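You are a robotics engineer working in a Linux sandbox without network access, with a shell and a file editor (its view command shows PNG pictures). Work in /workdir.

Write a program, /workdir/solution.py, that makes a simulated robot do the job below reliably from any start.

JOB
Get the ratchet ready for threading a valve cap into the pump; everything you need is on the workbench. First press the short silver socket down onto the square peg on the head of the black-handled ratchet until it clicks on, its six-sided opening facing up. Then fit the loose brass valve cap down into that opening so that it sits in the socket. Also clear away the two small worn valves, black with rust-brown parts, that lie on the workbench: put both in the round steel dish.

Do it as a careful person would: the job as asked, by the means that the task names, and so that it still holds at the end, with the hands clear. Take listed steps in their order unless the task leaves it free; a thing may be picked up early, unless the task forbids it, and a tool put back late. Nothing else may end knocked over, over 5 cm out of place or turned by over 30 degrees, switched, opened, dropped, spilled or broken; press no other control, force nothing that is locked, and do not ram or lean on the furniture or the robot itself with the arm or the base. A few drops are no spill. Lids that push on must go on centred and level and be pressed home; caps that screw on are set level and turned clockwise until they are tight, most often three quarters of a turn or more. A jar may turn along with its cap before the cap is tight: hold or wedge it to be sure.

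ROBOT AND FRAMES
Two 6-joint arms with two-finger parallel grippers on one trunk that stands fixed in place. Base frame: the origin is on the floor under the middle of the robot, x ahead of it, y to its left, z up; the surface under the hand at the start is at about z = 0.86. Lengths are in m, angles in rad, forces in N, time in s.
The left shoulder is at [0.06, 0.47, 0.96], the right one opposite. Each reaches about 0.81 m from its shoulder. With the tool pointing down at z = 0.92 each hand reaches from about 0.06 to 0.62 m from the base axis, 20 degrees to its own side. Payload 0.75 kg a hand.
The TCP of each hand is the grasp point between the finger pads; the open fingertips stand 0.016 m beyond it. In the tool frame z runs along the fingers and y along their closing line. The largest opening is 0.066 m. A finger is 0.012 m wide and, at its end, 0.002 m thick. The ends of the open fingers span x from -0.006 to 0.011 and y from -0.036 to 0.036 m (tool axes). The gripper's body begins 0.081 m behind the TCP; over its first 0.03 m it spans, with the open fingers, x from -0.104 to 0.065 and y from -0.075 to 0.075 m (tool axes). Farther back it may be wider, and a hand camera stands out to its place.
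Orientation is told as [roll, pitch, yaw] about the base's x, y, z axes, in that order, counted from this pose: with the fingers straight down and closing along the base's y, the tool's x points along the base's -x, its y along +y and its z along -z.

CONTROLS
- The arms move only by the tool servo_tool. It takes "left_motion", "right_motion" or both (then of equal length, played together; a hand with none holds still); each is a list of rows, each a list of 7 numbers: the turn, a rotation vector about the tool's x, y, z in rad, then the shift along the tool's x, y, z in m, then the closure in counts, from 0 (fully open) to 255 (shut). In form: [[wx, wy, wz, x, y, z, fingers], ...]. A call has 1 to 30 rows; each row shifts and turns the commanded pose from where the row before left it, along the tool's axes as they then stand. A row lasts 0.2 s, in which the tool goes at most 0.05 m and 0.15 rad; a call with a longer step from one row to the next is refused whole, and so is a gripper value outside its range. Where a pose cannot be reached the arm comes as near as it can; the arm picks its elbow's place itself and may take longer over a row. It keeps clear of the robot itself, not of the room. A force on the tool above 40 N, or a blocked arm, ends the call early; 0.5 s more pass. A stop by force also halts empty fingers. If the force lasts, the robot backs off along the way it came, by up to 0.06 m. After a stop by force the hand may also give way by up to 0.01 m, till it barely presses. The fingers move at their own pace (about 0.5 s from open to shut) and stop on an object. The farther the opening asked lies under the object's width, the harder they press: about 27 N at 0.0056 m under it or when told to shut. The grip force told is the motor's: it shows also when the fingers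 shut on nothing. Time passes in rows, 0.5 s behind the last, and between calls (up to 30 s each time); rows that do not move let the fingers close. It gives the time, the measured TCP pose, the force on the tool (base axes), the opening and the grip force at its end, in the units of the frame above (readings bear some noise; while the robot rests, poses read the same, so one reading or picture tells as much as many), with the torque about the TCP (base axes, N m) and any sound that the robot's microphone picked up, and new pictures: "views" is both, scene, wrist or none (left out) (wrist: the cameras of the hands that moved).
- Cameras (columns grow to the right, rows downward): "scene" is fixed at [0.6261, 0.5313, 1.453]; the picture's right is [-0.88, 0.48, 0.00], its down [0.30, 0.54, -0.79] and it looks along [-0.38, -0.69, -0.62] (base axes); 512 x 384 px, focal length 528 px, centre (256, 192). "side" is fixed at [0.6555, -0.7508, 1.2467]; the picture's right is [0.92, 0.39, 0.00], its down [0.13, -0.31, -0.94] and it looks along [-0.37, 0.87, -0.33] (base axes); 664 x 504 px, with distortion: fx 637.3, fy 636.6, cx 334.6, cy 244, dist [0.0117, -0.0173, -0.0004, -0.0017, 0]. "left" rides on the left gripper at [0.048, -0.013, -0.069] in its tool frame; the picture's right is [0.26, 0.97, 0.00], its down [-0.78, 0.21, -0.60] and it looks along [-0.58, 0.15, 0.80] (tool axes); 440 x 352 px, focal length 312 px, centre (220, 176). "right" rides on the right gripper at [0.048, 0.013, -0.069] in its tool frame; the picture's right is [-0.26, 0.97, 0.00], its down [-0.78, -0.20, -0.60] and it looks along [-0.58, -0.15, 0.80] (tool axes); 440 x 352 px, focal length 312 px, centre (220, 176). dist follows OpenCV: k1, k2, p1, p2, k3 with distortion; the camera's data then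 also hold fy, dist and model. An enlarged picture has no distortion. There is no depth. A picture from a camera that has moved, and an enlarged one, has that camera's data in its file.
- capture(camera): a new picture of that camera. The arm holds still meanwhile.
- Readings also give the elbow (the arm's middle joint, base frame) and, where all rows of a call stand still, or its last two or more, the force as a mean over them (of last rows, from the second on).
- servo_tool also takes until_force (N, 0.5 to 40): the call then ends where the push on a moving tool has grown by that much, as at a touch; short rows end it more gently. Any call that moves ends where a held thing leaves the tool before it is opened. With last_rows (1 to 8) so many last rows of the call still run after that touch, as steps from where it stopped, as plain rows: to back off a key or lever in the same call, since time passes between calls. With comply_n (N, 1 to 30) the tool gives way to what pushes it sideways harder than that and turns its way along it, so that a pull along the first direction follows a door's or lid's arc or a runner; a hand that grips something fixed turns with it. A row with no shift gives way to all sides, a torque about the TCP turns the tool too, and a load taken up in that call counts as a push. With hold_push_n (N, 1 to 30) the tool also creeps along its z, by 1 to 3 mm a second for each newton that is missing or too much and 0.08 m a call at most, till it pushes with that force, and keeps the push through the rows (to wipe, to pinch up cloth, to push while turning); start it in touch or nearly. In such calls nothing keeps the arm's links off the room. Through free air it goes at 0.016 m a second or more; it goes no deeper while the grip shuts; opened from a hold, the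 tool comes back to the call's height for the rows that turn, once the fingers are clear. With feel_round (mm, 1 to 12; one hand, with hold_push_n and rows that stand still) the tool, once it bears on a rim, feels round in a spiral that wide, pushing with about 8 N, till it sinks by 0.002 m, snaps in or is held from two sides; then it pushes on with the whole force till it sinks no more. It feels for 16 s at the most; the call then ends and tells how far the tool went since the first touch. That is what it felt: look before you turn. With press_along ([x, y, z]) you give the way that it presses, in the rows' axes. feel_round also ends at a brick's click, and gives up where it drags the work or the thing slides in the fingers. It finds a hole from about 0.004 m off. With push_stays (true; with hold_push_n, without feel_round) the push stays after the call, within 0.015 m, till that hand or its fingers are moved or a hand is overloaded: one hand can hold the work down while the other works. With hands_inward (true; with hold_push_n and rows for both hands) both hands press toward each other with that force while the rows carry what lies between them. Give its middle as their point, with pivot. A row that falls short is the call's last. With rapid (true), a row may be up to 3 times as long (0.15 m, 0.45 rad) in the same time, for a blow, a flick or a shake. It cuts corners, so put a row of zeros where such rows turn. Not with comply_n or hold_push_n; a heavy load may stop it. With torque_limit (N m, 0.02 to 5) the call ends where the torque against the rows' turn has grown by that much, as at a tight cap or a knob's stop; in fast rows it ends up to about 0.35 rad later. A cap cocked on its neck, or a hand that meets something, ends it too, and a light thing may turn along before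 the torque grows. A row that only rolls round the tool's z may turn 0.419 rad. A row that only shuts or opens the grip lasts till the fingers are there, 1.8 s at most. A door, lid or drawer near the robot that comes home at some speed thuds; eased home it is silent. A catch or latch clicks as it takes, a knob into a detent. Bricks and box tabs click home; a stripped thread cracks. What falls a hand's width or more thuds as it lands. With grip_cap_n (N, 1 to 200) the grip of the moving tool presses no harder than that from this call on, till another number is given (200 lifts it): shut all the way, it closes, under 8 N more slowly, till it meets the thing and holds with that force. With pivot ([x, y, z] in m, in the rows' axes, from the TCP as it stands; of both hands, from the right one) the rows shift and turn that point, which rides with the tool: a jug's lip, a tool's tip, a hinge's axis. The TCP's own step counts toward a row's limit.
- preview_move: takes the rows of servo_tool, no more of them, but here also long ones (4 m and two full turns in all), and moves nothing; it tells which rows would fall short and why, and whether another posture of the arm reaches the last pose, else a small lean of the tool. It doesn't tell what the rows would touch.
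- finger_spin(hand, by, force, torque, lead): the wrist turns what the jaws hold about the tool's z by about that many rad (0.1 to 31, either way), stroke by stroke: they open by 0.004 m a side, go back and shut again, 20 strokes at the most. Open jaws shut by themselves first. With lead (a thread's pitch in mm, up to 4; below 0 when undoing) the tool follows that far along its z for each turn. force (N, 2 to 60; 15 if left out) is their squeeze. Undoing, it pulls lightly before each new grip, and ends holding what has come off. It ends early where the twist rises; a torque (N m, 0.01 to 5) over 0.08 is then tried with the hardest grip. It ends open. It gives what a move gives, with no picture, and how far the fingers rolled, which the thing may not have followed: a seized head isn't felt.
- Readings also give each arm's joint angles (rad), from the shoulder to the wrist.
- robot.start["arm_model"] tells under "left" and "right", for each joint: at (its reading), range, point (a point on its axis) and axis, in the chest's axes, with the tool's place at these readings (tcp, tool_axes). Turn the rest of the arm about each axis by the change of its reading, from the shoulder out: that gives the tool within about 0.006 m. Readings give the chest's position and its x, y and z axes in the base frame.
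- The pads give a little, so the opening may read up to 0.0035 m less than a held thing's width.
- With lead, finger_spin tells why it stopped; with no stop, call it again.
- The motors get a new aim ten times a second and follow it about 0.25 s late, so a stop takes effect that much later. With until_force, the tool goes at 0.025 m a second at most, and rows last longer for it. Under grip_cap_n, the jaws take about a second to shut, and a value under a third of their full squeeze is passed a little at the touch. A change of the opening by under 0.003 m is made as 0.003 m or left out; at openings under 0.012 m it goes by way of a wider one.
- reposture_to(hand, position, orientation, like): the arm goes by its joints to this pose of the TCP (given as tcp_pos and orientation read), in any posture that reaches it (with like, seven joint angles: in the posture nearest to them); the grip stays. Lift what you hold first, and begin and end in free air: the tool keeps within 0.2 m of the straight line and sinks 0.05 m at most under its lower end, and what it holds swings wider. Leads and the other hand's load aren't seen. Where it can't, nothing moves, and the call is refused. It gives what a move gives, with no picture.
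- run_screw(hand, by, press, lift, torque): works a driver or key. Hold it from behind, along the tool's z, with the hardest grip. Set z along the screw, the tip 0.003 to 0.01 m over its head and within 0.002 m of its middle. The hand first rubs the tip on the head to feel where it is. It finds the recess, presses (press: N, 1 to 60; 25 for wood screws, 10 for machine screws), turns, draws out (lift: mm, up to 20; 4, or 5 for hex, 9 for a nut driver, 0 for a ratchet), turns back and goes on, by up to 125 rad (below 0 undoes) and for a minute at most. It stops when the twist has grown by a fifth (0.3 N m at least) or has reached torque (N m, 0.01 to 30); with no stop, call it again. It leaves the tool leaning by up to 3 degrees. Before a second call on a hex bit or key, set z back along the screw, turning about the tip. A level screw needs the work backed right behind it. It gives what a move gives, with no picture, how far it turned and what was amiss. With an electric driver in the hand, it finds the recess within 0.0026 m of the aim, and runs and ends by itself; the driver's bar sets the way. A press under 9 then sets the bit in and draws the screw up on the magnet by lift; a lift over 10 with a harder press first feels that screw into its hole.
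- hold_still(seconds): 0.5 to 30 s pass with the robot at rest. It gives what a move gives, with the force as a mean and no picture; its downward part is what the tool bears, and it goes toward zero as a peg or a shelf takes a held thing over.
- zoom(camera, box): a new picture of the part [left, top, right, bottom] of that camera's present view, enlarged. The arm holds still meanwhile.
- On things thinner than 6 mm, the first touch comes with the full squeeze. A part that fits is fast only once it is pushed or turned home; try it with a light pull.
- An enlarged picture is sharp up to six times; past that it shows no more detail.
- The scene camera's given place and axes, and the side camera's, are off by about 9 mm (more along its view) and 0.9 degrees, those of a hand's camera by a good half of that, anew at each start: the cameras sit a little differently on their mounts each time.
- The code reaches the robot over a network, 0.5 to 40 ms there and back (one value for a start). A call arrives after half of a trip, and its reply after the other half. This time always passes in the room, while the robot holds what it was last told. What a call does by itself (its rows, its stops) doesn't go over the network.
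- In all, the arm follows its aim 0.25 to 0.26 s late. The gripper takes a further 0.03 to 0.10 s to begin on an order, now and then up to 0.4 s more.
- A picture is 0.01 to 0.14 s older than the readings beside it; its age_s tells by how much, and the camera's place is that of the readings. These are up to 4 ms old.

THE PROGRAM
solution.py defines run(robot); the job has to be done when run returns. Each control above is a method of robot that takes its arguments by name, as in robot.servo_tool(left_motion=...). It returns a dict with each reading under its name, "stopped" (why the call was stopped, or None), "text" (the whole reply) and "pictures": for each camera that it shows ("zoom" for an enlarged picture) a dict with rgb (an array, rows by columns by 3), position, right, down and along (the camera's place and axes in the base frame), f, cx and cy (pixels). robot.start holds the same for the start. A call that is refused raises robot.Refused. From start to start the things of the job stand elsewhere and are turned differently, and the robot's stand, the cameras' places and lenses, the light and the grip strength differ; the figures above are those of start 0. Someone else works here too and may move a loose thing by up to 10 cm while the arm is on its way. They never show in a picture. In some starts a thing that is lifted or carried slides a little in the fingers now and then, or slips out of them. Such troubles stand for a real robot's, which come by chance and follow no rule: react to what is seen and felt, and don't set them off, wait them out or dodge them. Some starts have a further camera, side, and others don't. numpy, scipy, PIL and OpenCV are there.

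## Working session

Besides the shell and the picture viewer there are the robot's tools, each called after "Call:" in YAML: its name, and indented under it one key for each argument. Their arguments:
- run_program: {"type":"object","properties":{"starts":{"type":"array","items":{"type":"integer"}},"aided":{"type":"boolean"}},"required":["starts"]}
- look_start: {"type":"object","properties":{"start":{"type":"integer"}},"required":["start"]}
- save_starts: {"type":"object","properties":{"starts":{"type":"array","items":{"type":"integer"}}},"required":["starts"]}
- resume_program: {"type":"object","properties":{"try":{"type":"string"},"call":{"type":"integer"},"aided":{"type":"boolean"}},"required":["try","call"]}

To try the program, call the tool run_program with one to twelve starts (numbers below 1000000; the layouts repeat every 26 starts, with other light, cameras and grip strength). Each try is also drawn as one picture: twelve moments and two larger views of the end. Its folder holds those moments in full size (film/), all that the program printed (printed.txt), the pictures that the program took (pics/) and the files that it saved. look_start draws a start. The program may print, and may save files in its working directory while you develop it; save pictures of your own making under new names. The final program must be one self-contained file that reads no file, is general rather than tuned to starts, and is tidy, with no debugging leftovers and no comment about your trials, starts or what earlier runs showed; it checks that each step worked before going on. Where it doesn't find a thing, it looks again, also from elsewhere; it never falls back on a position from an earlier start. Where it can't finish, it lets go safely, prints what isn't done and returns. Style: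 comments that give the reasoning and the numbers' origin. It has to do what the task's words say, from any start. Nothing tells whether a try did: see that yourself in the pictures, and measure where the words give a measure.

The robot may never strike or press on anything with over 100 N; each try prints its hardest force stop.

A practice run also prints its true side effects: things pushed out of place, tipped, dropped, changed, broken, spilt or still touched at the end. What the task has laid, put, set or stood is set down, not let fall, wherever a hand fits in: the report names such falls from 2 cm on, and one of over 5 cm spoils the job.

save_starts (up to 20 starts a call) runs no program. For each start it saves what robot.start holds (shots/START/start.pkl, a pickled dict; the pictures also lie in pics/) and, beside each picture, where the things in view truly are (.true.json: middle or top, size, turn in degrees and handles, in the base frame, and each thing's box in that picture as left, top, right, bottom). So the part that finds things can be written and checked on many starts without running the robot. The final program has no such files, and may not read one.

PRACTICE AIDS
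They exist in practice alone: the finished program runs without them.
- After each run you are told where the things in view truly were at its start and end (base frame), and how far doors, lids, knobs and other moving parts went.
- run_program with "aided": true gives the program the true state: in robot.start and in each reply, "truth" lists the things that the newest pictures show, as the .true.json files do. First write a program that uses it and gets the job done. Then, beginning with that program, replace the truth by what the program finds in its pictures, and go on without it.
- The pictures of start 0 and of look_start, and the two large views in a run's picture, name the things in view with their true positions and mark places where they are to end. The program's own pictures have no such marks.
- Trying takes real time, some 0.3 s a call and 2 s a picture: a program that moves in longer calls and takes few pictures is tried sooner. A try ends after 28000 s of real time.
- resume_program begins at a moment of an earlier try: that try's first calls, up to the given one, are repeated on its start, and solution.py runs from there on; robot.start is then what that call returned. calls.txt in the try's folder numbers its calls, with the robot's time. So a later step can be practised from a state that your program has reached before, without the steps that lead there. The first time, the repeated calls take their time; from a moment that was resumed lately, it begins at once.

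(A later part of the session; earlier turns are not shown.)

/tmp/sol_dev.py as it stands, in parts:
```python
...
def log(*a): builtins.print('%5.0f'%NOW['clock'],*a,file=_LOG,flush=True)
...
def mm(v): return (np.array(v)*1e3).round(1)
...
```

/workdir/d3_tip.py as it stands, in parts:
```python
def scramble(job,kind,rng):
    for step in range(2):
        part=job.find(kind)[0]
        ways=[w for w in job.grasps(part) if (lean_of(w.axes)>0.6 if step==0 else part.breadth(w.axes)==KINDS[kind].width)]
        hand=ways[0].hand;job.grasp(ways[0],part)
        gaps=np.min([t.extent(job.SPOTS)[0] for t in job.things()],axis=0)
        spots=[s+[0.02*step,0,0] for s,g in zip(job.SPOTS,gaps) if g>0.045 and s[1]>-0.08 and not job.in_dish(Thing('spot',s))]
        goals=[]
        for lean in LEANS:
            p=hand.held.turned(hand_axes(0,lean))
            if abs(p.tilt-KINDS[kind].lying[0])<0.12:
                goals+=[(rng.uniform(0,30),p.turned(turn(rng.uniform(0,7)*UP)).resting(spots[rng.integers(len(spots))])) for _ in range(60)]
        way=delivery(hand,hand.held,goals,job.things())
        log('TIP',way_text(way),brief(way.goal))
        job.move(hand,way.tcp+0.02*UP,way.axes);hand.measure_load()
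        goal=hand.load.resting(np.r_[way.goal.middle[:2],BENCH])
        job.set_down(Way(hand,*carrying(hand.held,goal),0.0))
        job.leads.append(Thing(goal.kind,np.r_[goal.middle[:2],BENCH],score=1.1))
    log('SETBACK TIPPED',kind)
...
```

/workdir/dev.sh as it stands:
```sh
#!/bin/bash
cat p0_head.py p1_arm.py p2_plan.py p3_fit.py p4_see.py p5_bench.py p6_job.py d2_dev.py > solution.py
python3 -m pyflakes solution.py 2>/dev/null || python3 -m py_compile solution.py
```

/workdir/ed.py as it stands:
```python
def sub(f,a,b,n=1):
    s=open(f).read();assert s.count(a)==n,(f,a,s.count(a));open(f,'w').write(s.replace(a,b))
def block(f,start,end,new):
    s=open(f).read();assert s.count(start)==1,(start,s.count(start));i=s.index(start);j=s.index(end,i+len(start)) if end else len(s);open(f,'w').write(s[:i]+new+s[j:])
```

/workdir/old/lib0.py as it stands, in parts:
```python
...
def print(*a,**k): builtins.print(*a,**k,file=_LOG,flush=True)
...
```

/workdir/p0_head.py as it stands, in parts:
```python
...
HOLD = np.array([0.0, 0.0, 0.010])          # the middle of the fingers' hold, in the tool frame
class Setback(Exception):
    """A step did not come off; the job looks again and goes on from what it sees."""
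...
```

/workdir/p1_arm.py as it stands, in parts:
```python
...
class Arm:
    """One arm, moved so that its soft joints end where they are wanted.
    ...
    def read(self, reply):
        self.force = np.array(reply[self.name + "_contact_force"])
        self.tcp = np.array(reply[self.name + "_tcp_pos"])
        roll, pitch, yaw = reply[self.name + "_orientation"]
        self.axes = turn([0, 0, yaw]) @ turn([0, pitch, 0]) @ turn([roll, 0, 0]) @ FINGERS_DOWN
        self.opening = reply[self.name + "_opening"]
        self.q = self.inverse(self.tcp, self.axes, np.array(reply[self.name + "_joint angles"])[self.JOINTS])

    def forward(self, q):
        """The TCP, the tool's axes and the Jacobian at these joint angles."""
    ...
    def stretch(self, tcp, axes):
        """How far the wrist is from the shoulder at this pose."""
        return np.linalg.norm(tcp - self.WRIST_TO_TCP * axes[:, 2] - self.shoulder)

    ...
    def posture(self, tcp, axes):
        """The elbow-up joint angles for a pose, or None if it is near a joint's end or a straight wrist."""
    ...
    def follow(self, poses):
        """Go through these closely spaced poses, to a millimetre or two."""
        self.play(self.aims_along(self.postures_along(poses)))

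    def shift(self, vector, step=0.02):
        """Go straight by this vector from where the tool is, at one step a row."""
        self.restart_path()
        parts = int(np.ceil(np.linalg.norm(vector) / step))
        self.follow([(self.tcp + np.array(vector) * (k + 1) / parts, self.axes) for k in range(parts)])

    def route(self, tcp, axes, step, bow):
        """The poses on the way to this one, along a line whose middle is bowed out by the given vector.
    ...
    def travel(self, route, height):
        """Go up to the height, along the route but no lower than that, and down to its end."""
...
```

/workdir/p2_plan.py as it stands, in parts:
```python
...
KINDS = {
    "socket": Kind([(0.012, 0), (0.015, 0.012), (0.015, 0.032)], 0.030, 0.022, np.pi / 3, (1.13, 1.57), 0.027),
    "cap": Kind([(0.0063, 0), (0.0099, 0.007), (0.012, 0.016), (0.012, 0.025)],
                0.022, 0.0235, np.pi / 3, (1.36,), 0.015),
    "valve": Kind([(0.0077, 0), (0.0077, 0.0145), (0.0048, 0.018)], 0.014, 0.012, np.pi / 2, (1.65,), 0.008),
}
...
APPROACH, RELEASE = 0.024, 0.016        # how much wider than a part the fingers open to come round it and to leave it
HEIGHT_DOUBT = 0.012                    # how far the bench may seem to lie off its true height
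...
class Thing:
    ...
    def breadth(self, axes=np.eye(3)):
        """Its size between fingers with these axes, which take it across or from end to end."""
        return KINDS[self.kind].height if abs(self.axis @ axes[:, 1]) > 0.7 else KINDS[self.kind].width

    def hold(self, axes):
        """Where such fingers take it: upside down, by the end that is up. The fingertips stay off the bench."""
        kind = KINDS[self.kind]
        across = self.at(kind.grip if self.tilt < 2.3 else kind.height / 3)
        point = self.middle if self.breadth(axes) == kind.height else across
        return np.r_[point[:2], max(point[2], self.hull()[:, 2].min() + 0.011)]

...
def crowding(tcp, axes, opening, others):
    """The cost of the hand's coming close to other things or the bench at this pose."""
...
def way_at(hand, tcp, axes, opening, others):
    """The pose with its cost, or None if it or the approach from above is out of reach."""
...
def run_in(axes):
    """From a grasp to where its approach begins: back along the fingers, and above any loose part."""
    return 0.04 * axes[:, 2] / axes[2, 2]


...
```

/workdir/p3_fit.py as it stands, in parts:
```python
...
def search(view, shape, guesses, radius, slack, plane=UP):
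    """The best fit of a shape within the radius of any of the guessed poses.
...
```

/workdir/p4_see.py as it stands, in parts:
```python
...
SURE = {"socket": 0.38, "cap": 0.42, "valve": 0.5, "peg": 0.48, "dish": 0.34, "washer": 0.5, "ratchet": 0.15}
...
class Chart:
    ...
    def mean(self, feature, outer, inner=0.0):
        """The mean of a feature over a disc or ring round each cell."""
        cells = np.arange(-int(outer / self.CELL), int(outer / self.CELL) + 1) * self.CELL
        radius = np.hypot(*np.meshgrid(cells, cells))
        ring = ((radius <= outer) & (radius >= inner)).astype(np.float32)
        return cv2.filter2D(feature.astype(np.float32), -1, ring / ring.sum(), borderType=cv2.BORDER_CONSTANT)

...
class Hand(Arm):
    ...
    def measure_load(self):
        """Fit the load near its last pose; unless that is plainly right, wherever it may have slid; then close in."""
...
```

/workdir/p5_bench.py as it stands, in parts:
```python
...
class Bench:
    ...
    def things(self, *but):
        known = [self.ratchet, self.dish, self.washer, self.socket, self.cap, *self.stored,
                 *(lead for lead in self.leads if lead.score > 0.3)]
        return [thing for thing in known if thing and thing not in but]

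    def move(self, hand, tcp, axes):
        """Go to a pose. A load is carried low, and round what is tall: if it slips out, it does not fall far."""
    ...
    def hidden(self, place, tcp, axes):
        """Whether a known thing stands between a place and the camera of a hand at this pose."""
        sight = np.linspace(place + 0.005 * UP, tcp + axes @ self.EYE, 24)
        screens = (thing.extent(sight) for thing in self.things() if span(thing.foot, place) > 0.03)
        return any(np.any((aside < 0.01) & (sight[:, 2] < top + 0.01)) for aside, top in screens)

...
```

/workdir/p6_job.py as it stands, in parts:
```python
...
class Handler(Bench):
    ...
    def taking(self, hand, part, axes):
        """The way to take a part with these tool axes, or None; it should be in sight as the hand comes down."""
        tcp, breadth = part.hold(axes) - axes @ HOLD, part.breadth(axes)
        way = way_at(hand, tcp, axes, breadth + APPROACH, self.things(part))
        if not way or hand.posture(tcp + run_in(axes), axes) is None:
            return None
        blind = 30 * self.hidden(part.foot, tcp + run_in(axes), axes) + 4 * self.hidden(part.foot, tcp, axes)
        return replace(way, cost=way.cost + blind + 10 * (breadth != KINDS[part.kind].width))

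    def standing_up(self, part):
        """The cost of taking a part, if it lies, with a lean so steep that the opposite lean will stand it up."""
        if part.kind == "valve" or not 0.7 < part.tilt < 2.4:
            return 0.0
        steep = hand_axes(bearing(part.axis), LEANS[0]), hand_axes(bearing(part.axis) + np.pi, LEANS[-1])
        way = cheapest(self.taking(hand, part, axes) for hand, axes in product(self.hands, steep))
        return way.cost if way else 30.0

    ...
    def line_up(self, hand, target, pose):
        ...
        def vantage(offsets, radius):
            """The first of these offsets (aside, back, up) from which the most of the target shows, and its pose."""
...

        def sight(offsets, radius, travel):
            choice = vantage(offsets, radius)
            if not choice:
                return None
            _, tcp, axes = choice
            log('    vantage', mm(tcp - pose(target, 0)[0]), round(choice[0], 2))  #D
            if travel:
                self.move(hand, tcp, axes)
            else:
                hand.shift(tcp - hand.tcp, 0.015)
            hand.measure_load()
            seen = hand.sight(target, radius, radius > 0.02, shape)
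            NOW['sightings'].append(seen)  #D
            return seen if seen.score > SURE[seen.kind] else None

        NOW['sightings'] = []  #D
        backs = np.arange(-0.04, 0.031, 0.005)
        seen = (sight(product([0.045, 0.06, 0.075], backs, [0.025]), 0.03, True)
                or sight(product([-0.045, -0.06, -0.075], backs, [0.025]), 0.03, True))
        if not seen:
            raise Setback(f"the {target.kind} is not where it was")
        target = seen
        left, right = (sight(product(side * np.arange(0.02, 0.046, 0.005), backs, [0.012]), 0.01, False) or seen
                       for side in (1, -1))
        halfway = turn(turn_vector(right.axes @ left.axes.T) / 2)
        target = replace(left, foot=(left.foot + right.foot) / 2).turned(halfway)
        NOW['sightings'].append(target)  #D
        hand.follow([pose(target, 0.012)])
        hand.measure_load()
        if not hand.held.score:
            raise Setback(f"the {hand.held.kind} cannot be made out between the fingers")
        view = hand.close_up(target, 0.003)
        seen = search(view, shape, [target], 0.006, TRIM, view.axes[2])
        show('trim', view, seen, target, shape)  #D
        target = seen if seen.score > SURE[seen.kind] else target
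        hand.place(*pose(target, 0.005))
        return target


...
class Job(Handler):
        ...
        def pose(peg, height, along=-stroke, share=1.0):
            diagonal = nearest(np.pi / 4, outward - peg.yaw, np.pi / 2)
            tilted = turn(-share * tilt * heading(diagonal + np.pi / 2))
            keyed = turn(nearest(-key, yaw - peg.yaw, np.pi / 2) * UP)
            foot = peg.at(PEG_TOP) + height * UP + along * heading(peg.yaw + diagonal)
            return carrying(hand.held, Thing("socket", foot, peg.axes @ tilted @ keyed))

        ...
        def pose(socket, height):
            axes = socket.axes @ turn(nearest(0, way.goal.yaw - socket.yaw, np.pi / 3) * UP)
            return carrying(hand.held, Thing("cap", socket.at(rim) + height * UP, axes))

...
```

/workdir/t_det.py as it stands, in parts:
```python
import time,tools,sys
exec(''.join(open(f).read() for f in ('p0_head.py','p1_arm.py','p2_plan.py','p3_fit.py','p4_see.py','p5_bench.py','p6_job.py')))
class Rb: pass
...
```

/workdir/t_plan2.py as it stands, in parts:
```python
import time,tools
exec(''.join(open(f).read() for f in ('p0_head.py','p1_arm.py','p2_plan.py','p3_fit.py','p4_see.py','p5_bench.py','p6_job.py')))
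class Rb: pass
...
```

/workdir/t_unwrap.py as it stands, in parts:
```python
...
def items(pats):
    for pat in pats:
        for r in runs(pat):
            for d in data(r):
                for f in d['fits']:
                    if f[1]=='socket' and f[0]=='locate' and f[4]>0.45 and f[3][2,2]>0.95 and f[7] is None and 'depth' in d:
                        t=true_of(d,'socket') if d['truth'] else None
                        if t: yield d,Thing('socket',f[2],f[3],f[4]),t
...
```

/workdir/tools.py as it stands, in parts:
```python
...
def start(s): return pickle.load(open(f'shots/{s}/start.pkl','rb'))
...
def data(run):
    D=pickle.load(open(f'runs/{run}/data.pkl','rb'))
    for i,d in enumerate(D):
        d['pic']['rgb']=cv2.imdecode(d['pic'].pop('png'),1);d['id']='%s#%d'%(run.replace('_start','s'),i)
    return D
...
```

```bash
cd /workdir && cat > t_z.py <<'E'
import glob,re,numpy as np,sys
np.set_printoptions(suppress=True,precision=1,linewidth=200)
R={'peg':[],'socket':[]}
for f in sorted(glob.glob('runs/05[5-9]_*/log.txt')+glob.glob('runs/06*_*/log.txt')):
    tr=None
    for l in open(f):
        if ' trim ' in l: tr=float(re.search(r' s(\d\.\d+)',l)[1])
        if ' ERR ' in l:
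            k=l.split(' ERR ')[1].split()[0];v=[[float(x) for x in g.split()] for g in re.findall(r'\(([^)]*)\)',l)]
            if len(v)==5: R[k].append((f[5:17],l[:5],np.array(v),tr))
for k,r in R.items():
    Z=np.array([x[2][:,2] for x in r]);print(k,len(r),'z err of sightings: mean',Z.mean(0),'sd',Z.std(0),'max',Z.max(0),'min',Z.min(0))
    print('  worst',[(x[0],x[2][:,2].tolist()) for x in sorted(r,key=lambda x:-x[2][0,2])[:4]])
    T=np.array([x[3] for x in r]);print('  trim',np.percentile(T,[0,2,5,10,25,50]).round(2).tolist(),[(x[0],x[3],round(float(np.hypot(*x[2][4,:2])),1)) for x in sorted(r,key=lambda x:x[3])[:8]])
    E=np.array([np.hypot(*x[2][4,:2]) for x in r]);print('  xy',np.percentile(E,[50,90,99,100]))
E
python3 t_z.py; grep -E "hover|#14[2-9]|#15[0-2]" runs/064_start172/log.txt | sed -E 's/ +/ /g' | cut -c1-200
```

```text
peg 94 z err of sightings: mean [-1.1 -0.8 -0.5 -0.7 -0.5] sd [2.3 1.6 2.  1.2 1. ] max [3.6 5.  6.6 5.2 5.2] min [-5.1 -3.9 -5.5 -3.1 -2.3]
  worst [('059_start110', [3.6, 2.4, -2.1, 0.2, 0.2]), ('062_start146', [3.6, 1.5, -1.4, 0.1, -0.2]), ('057_start58/', [3.4, 2.1, -1.8, 0.1, -0.6]), ('055_start39/', [3.3, 0.4, -3.8, -1.7, -1.6])]
  trim [0.0, 0.27, 0.4, 0.44, 0.56, 0.63] [('059_start113', 0.0, 3.2), ('060_start125', 0.26, 1.1), ('063_start161', 0.27, 2.0), ('059_start117', 0.31, 4.8), ('063_start155', 0.35, 1.7), ('059_start101', 0.42, 1.6), ('062_start145', 0.42, 2.0), ('059_start115', 0.43, 1.7)]
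  xy [1.6 2.5 4.1 4.8]
socket 86 z err of sightings: mean [0.9 0.6 0.2 0.4 0.3] sd [2.6 1.5 2.3 1.1 1. ] max [11.6  4.6 16.7  8.1  8.1] min [-4.7 -3.1 -7.1 -1.6 -1.2]
  worst [('064_start172', [11.6, 4.6, 16.7, 8.1, 8.1]), ('064_start172', [9.5, 3.5, -2.0, 0.8, 0.2]), ('057_start54/', [5.9, 3.8, 0.3, 2.0, 1.5]), ('064_start170', [4.9, 2.5, -1.6, 0.4, -0.4])]
  trim [0.21, 0.52, 0.56, 0.59, 0.61, 0.63] [('064_start172', 0.21, 26.1), ('060_start120', 0.46, 0.9), ('063_start158', 0.54, 1.8), ('059_start115', 0.55, 0.7), ('057_start56/', 0.56, 0.5), ('061_start132', 0.57, 1.0), ('063_start159', 0.58, 1.0), ('055_start37/', 0.59, 1.3)]
  xy [ 0.8  1.3  5.8 26.1]
 81 hover -6.3 1.1 4.2 | true -7 2 5 tilt 19 yaw 2 ERR peg (3.9 -6.2 2.9) (1.4 -1.8 -0.0) (-0.1 2.9 -5.2) (0.7 0.6 -2.6) final (0.3 -1.1 -1.3)
 526 #142 load cap(344,58,81 t2 y8 s0.60) d [-0.8 0.8 -0.2] | off true [ 4. -4. -2.] tilt 5
 526 #143 locate socket(314,-4,17 t2 y5 s0.40) d [ 1.3 -3.5 -9.9] | off true [ 2. 7. -4.] tilt 0
 526 #144 locate socket(315,-11,10 t2 y2 s0.47) d [ 0.7 -6.5 -7.3] | off true [ 2. 0. -12.] tilt 0
 530 #145 load cap(339,4,50 t2 y7 s0.60) d [-0.1 -0.1 0.4] | off true [ 4. -4. -1.] tilt 4
 530 #146 locate socket(317,-12,17 t3 y1 s0.60) d [ 2.2 -1.5 6.5] | off true [ 4. -2. -5.] tilt 0
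 530 #147 locate socket(318,-12,17 t5 y1 s0.64) d [0.5 0.6 0.6] | off true [ 5. -1. -5.] tilt 0
 533 #148 load cap(313,-28,51 t4 y7 s0.56) d [-0. -0.1 -0.3] | off true [ 4. -5. -1.] tilt 4
 533 #149 locate socket(316,-14,11 t3 y0 s0.24) d [ 1.2 -3.3 0.3] | off true [ 28. 14. -14.] tilt 9
 533 #150 locate socket(319,-17,5 t3 y1 s0.23) d [ 3.1 -2.6 -5.3] | off true [ 31. 11. -19.] tilt 9
 535 #151 load cap(319,-10,55 t4 y1 s0.60) d [ 0.1 0. -0. ] | off true [ 3. -4. -1.] tilt 3
 535 #152 trim socket(319,-12,17 t3 y2 s0.21) d [ 2.2 -1.1 2.9] | off true [23. 16. -5.] tilt 0
 539 hover -0.7 -2.0 3.6 | true -11 22 -4 tilt 3 yaw 6 ERR socket (11.7 -23.4 11.6) (9.5 -24.4 4.6) (4.4 -23.2 16.7) (10.6 -23.9 8.1) final (10.6 -23.9 8.1)
 560 hover -0.1 1.1 3.7 | true -1 1 4 tilt 0 yaw 0 ERR socket (7.4 2.4 9.5) (2.7 1.2 3.5) (-1.3 -0.0 -2.0) (0.7 0.6 0.8) final (0.4 -0.3 0.2)
```

```bash
cd /workdir && cat > t_z2.py <<'E'
import glob,re
n=0
for f in sorted(glob.glob('runs/05[3-9]_*/log.txt')+glob.glob('runs/06*_*/log.txt')):
    S=[]
    for l in open(f):
        if ' seat ' in l or ' thread ' in l: S=[]
        if 'vantage' in l: S.append(None)
        if ' locate ' in l and S: S[-1]=float(re.search(r' s(\d\.\d+)',l)[1])
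        if ' trim ' in l:
            t=float(re.search(r' s(\d\.\d+)',l)[1]);sure=0.48 if 'peg' in l else 0.38;n+=1
            if min(S[-2:])<sure: print(f[5:17],'peg' if 'peg' in l else 'socket',S,t)
print(n)
E
python3 t_z2.py
```

```text
057_start52/ peg [0.74, 0.72, 0.44] 0.71
059_start117 peg [0.74, 0.74, 0.46] 0.31
060_start125 peg [0.71, 0.47, 0.68] 0.26
063_start157 peg [0.53, 0.0, 0.66] 0.62
064_start172 socket [0.47, 0.64, 0.23] 0.21
184
```

```bash
cd /workdir && cat > e1.py <<'E'
from ed import *
sub('p6_job.py','''        def sight(offsets, radius, travel):
            choice = vantage(offsets, radius)
            if not choice:
                return None
            _, tcp, axes = choice
            log('    vantage', mm(tcp - pose(target, 0)[0]), round(choice[0], 2))  #D
            if travel:
                self.move(hand, tcp, axes)
            else:
                hand.shift(tcp - hand.tcp, 0.015)
            hand.measure_load()
''','''        def hop(tcp, axes):     # the target's height is in doubt, and a knock from the side could tip the ratchet
            hand.travel(hand.route(tcp, axes, 0.015, 0.0), tcp[2] + HEIGHT_DOUBT)

        def sight(offsets, radius, go):
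            choice = vantage(offsets, radius)
            if not choice:
                return None
            log('    vantage', mm(choice[1] - pose(target, 0)[0]), round(choice[0], 2))  #D
            go(*choice[1:])
            hand.measure_load()
''')
block('p6_job.py','''        seen = (sight(product([0.045''','''        halfway =''','''        target = (sight(product([0.045, 0.06, 0.075], backs, [0.025]), 0.03, partial(self.move, hand))
                  or sight(product([-0.045, -0.06, -0.075], backs, [0.025]), 0.03, partial(self.move, hand)))
        if not target:
            raise lost
        sides = [sight(product(side * np.arange(0.02, 0.046, 0.005), backs, [0.012]), 0.01, hop) for side in (1, -1)]
        left, right = (seen or target for seen in sides)
''')
sub('p6_job.py','''        backs = np.arange(-0.04, 0.031, 0.005)
''','''        backs, lost = np.arange(-0.04, 0.031, 0.005), Setback(f"the {target.kind} is not where it was")
''')
sub('p6_job.py','hand.follow([pose(target, 0.012)])','hop(*pose(target, 0.012))')
sub('p6_job.py','''        target = seen if seen.score > SURE[seen.kind] else target
''','''        if seen.score > SURE[seen.kind]:
            target = seen
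        elif not sides[-1]:
            raise lost
''')
sub('d3_tip.py','''        log('TIP',''','''        if not way: raise Setback('no tip')
        log('TIP',''')
E
python3 e1.py; awk '/def line_up/,/^# ---/' p6_job.py; sed -n '/^def block/,/^$/p' ed.py
```

```text
    def line_up(self, hand, target, pose):
        """Bring what the hand holds to a few millimetres over the peg or the socket; return that as it is seen there.

        pose gives the TCP and axes for a height over the target. The load hides much of what is straight under it,
        so the target is measured from aside: first from afar, then from close by on either side. The error in the
        camera's turn misplaces it opposite ways in those two, so their mean is taken, and trimmed from above.
        """
        shape = HALF_HIDDEN[target.kind]
        top = KINDS["socket"].height if target.kind == "socket" else PEG_TOP - PEG_LENGTH / 2

        def vantage(offsets, radius):
            """The first of these offsets (aside, back, up) from which the most of the target shows, and its pose."""
            outlook, choices = hand.outlook(), []
            for aside, back, height in offsets:
                tcp, axes = pose(target, height)
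                across = heading(bearing(axes[:, 1]))
                tcp = tcp + aside * across + back * np.cross(UP, across)
                ring = target.at(top) + (0.013 + radius / 2) * heading(YAWS)
                shown = outlook.shows(outlook.pixels((ring - tcp) @ axes)).mean()
                if hand.posture(tcp, axes) is not None:
                    choices.append((shown - 6 * np.linalg.norm([aside, back, height]), tcp, axes))
            return max(choices, key=lambda choice: choice[0], default=None)

        def hop(tcp, axes):     # the target's height is in doubt, and a knock from the side could tip the ratchet
            hand.travel(hand.route(tcp, axes, 0.015, 0.0), tcp[2] + HEIGHT_DOUBT)

        def sight(offsets, radius, go):
            choice = vantage(offsets, radius)
            if not choice:
                return None
            log('    vantage', mm(choice[1] - pose(target, 0)[0]), round(choice[0], 2))  #D
            go(*choice[1:])
            hand.measure_load()
            seen = hand.sight(target, radius, radius > 0.02, shape)
            NOW['sightings'].append(seen)  #D
            return seen if seen.score > SURE[seen.kind] else None

        NOW['sightings'] = []  #D
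        backs, lost = np.arange(-0.04, 0.031, 0.005), Setback(f"the {target.kind} is not where it was")
        target = (sight(product([0.045, 0.06, 0.075], backs, [0.025]), 0.03, partial(self.move, hand))
                  or sight(product([-0.045, -0.06, -0.075], backs, [0.025]), 0.03, partial(self.move, hand)))
        if not target:
            raise lost
        sides = [sight(product(side * np.arange(0.02, 0.046, 0.005), backs, [0.012]), 0.01, hop) for side in (1, -1)]
        left, right = (seen or target for seen in sides)
        halfway = turn(turn_vector(right.axes @ left.axes.T) / 2)
        target = replace(left, foot=(left.foot + right.foot) / 2).turned(halfway)
        NOW['sightings'].append(target)  #D
        hop(*pose(target, 0.012))
        hand.measure_load()
        if not hand.held.score:
            raise Setback(f"the {hand.held.kind} cannot be made out between the fingers")
        view = hand.close_up(target, 0.003)
        seen = search(view, shape, [target], 0.006, TRIM, view.axes[2])
        show('trim', view, seen, target, shape)  #D
        if seen.score > SURE[seen.kind]:
            target = seen
        elif not sides[-1]:
            raise lost
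        hand.place(*pose(target, 0.005))
        return target


# ---------------------------------------------------------------- the job
def block(f,start,end,new):
    s=open(f).read();assert s.count(start)==1,(start,s.count(start));i=s.index(start);j=s.index(end,i+len(start)) if end else len(s);open(f,'w').write(s[:i]+new+s[j:])
```

```bash
cd /workdir && python3 - <<'E'
from ed import *
sub('p6_job.py','"""The first of these offsets (aside, back, up) from which the most of the target shows, and its pose."""','"""Of these offsets (aside, back, up), a small one from which much of the target shows: score and pose."""')
E
cat > t_171.py <<'E'
exec(open('vt.py').read())
import types,tools
st=tools.start(171%26)
D=data('064_start171');d=D[54]
h=Arm(types.SimpleNamespace(start=st),'right')
print(mm(d['tcp']),h.stretch(d['tcp'],d['axes']),h.ranges.T)
for s in (0,0.5,1):
    t=d['tcp']-s*run_in(d['axes']);q=h.posture(t,d['axes']);print(mm(t),q,np.linalg.svd(h.forward(q)[2])[1])
print([(t['name'],t['centre']) for t in d['truth']])
cv2.imwrite('m.png',cv2.imdecode(d['pic']['png'],1)[...,::-1] if 'png' in d['pic'] else D[53]['pic']['rgb'][...,::-1])
E
python3 t_171.py; ls runs/064_start171/film; grep -E "^ *2[2-9][0-9] " runs/064_start171/log.txt | grep -E "fetch|aside|PL|open" | sed -E 's/ +/ /g' | cut -c1-150; grep -E " 22[4-9]\.[0-9] s" runs/064_start171/calls.txt
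```

```text
[367.3 -76.  946.6] 0.5649342593906962 [[-3.05 -1.82  0.03 -3.05 -1.83 -3.05]
 [ 3.05  1.22  3.11  3.05  2.2   3.05]]
[367.3 -76.  946.6] [0.75 0.71 0.94 0.41 1.74 1.04] [1.8  1.46 1.02 0.39 0.36 0.09]
[357.4 -73.1 926.6] [0.77 0.7  1.03 0.41 1.66 1.02] [1.8  1.45 1.02 0.38 0.36 0.1 ]
[347.4 -70.1 906.6] [0.78 0.7  1.1  0.42 1.58 1.01] [1.8  1.45 1.02 0.38 0.36 0.11]
[('ratchet wrench drive', [0.316, -0.008, 0.887]), ('brass valve cap', [0.339, -0.085, 0.87]), ('wrench socket', [0.316, -0.008, 0.898]), ('worn valve', [0.47, -0.029, 0.869]), ('steel parts dish', [0.314, -0.249, 0.881]), ('worn valve', [0.357, 0.053, 0.869]), ('ratchet wrench reversing dial', [0.316, -0.008, 0.863]), ('wheel', [0.543, -0.134, 0.962]), ('ratchet wrench', [0.313, 0.103, 0.874]), ('off button', [0.566, -0.162, 1.194]), ('coupler sleeve', [0.568, 0.168, 1.209]), ('on button', [0.566, -0.162, 1.214]), ('flat screwdriver', [0.502, 0.417, 0.87]), ('torque setting grip', [0.399, 0.509, 0.874]), ('warning tag', [0.639, -0.306, 1.099]), ('brass blanking plug', [0.635, 0.033, 1.208])]
00_0s.png
01_23s.png
02_49s.png
03_75s.png
04_98s.png
05_123s.png
06_167s.png
07_212s.png
08_266s.png
09_331s.png
10_410s.png
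11_495s.png
 273 fetch cap(323,-73,10 t79 y58 s0.60) direct None best [right yaw -194 lean 30 cost 19.1]
 284 PL [0.9 1.5 5.5] [-0. 10. 3. -2. 1. -6.]
 286 PL [-0.3 0.5 1.8] [-1. 7. 8. -1. -6. -5.]
 288 opening 0.024
 290 aside [right yaw -240 lean -39 cost 7.9] cap(449,-158,1 t9 y-30 s0.65)
188 224.2 s servo_tool
189 225.2 s hold_still
190 225.2 s zoom
191 225.3 s zoom
192 226.9 s servo_tool
193 227.9 s servo_tool
```

```bash
cd /workdir && cat > e1.py <<'E'
from ed import *
block('p6_job.py','''        tcp, breadth = part.hold(axes) - axes @ HOLD, part.breadth(axes)
        way = way_at(hand, tcp, axes, breadth + APPROACH, self.things(part))''','''    def standing_up''','''        tcp, breadth, others = part.hold(axes) - axes @ HOLD, part.breadth(axes), self.things(part)
        way, start = way_at(hand, tcp, axes, breadth + APPROACH, others), tcp + run_in(axes)
        if not way or hand.posture(start, axes) is None:
            return None
        blind = 30 * self.hidden(part.foot, start, axes) + 4 * self.hidden(part.foot, tcp, axes)
        endwise = 10 * (breadth != KINDS[part.kind].width)
        return replace(way, cost=way.cost + crowding(start, axes, breadth + APPROACH, others) + blind + endwise)

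''')
E
python3 e1.py; python3 t_plan2.py > c.txt; (python3 t_det.py 1 "[1,2]" > a.txt & python3 t_det.py 2 "[0,1]" > b.txt; wait); cat a.txt b.txt | cut -c1-250; cut -c1-150 c.txt | head -26
```

```text
0 cap t78 [582.  92.] axis 20 wash 34 Gl-70/48 c33 Al30/22 (450,300 t79) c0 Gl-65/38 c0 Al-30/-39 (410,320 t1) c0 Gl-3/15 c0
4 cap t78 [584. 114.] axis -148 wash 32 Gl-58/48 c13 Al-60/22 (310,320 t79) c0 Gl35/38 c0 Al-30/-39 (430,320 t1) c0 Gl3/15 c0
detours [23 17 12] crowding [ 0.1  1.4  5.5 33.3] 175s
detours [ 0 23 29] crowding [0.  0.2 2.8 5.4] 268s
0 l-15/15 c1 | l-52/30 c1 | r45/15 c0 | r-255/38 c8 3.6s
1 l-45/22 c0 | l-34/22 c0 | r45/15 c0 | r45/30 c3 2.6s
2 l-30/15 c0 | l-57/15 c0 | r60/15 c1 | r90/43 c8 3.2s
3 l-45/15 c0 | r5/38 c2 | r-240/30 c6 | r45/15 c0 3.3s
4 l-30/15 c0 | l-36/15 c0 | r-15/38 c7 | r60/15 c0 2.6s
5 l-45/15 c0 | l-8/15 c0 | r60/15 c0 | r45/30 c1 2.7s
6 l-15/15 c1 | l-61/15 c0 | r75/15 c0 | r60/48 c11>l-45/15 c8 3.9s
7 l-30/15 c0 | l-42/30 c1 | r-255/30 c6 | r60/22 c0 4.0s
8 l-45/15 c0 | l18/5 c2 | r0/30 c6 | r75/22 c0 3.8s
9 l-30/15 c0 | l-17/15 c0 | r75/15 c0 | r-225/30 c12 3.4s
10 l-30/15 c0 | l-57/15 c0 | r-255/22 c1 | r75/48 c13>l-45/15 c8 3.4s
11 l-30/15 c0 | r39/15 c0 | r45/15 c0 | r60/30 c2 3.3s
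12 l-45/15 c0 | l-14/15 c0 | r45/15 c0 | r45/22 c0 2.8s
13 l-30/15 c0 | l-27/22 c0 | r60/15 c0 | r75/48 c15>l-45/15 c8 2.8s
14 l-30/22 c0 | l-155/22 c4 | r-255/30 c2 | r45/22 c0 4.0s
15 l-30/15 c0 | r29/22 c0 | r0/30 c4 | r-240/30 c8 4.4s
16 l-45/15 c0 | l-19/15 c0 | r60/22 c0 | r-225/30 c5 3.5s
17 l-15/15 c0 | l-29/15 c0 | l-120/43 c13>l0/5 c9 | r60/48 c9>l-45/15 c7 3.3s
18 l-30/15 c1 | l-39/30 c1 | r60/30 c1 | r45/15 c0 3.2s
19 l-30/15 c0 | l-72/15 c0 | r0/30 c5 | r45/15 c0 3.5s
20 l-30/15 c0 | l-58/30 c1 | r45/15 c0 | r0/38 c6 3.5s
21 l-30/15 c0 | l-52/30 c1 | r45/22 c1 | None>l0/-10 c12 3.0s
22 l-15/15 c0 | l-65/15 c0 | r0/30 c5 | r60/15 c0 3.0s
23 l-30/15 c1 | l-14/15 c0 | r45/15 c0 | r60/30 c1 3.0s
24 l-45/15 c0 | l-50/15 c0 | r-255/30 c2 | r30/30 c2 2.9s
25 l-30/15 c0 | l6/15 c1 | l-45/30 c4 | l-45/43 c9 3.5s
```

```bash
cd /workdir && sed "s#open(f).read() for f in#open('old/v062/'+f).read() for f in#" t_plan2.py > t_tmp.py && python3 t_tmp.py | sed -E 's/ [0-9.]+s$//' > a.txt; sed -E 's/ [0-9.]+s$//' c.txt > b.txt; diff a.txt b.txt | grep '^[<>]' | cut -c1-130; ./dev.sh && cat d3_tip.py >> solution.py
```

```text
< 1 l-45/22 c0 | l-34/22 c0 | r45/15 c0 | r45/30 c2
> 1 l-45/22 c0 | l-34/22 c0 | r45/15 c0 | r45/30 c3
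< 10 l-30/15 c0 | l-57/15 c0 | r-255/22 c1 | r60/43 c13>l-45/15 c8
> 10 l-30/15 c0 | l-57/15 c0 | r-255/22 c1 | r75/48 c13>l-45/15 c8
< 13 l-30/15 c0 | l-27/22 c0 | r60/15 c0 | r75/48 c14>l-45/15 c8
> 13 l-30/15 c0 | l-27/22 c0 | r60/15 c0 | r75/48 c15>l-45/15 c8
< 16 l-45/15 c0 | l-19/15 c0 | r60/22 c0 | r-225/30 c4
> 16 l-45/15 c0 | l-19/15 c0 | r60/22 c0 | r-225/30 c5
```

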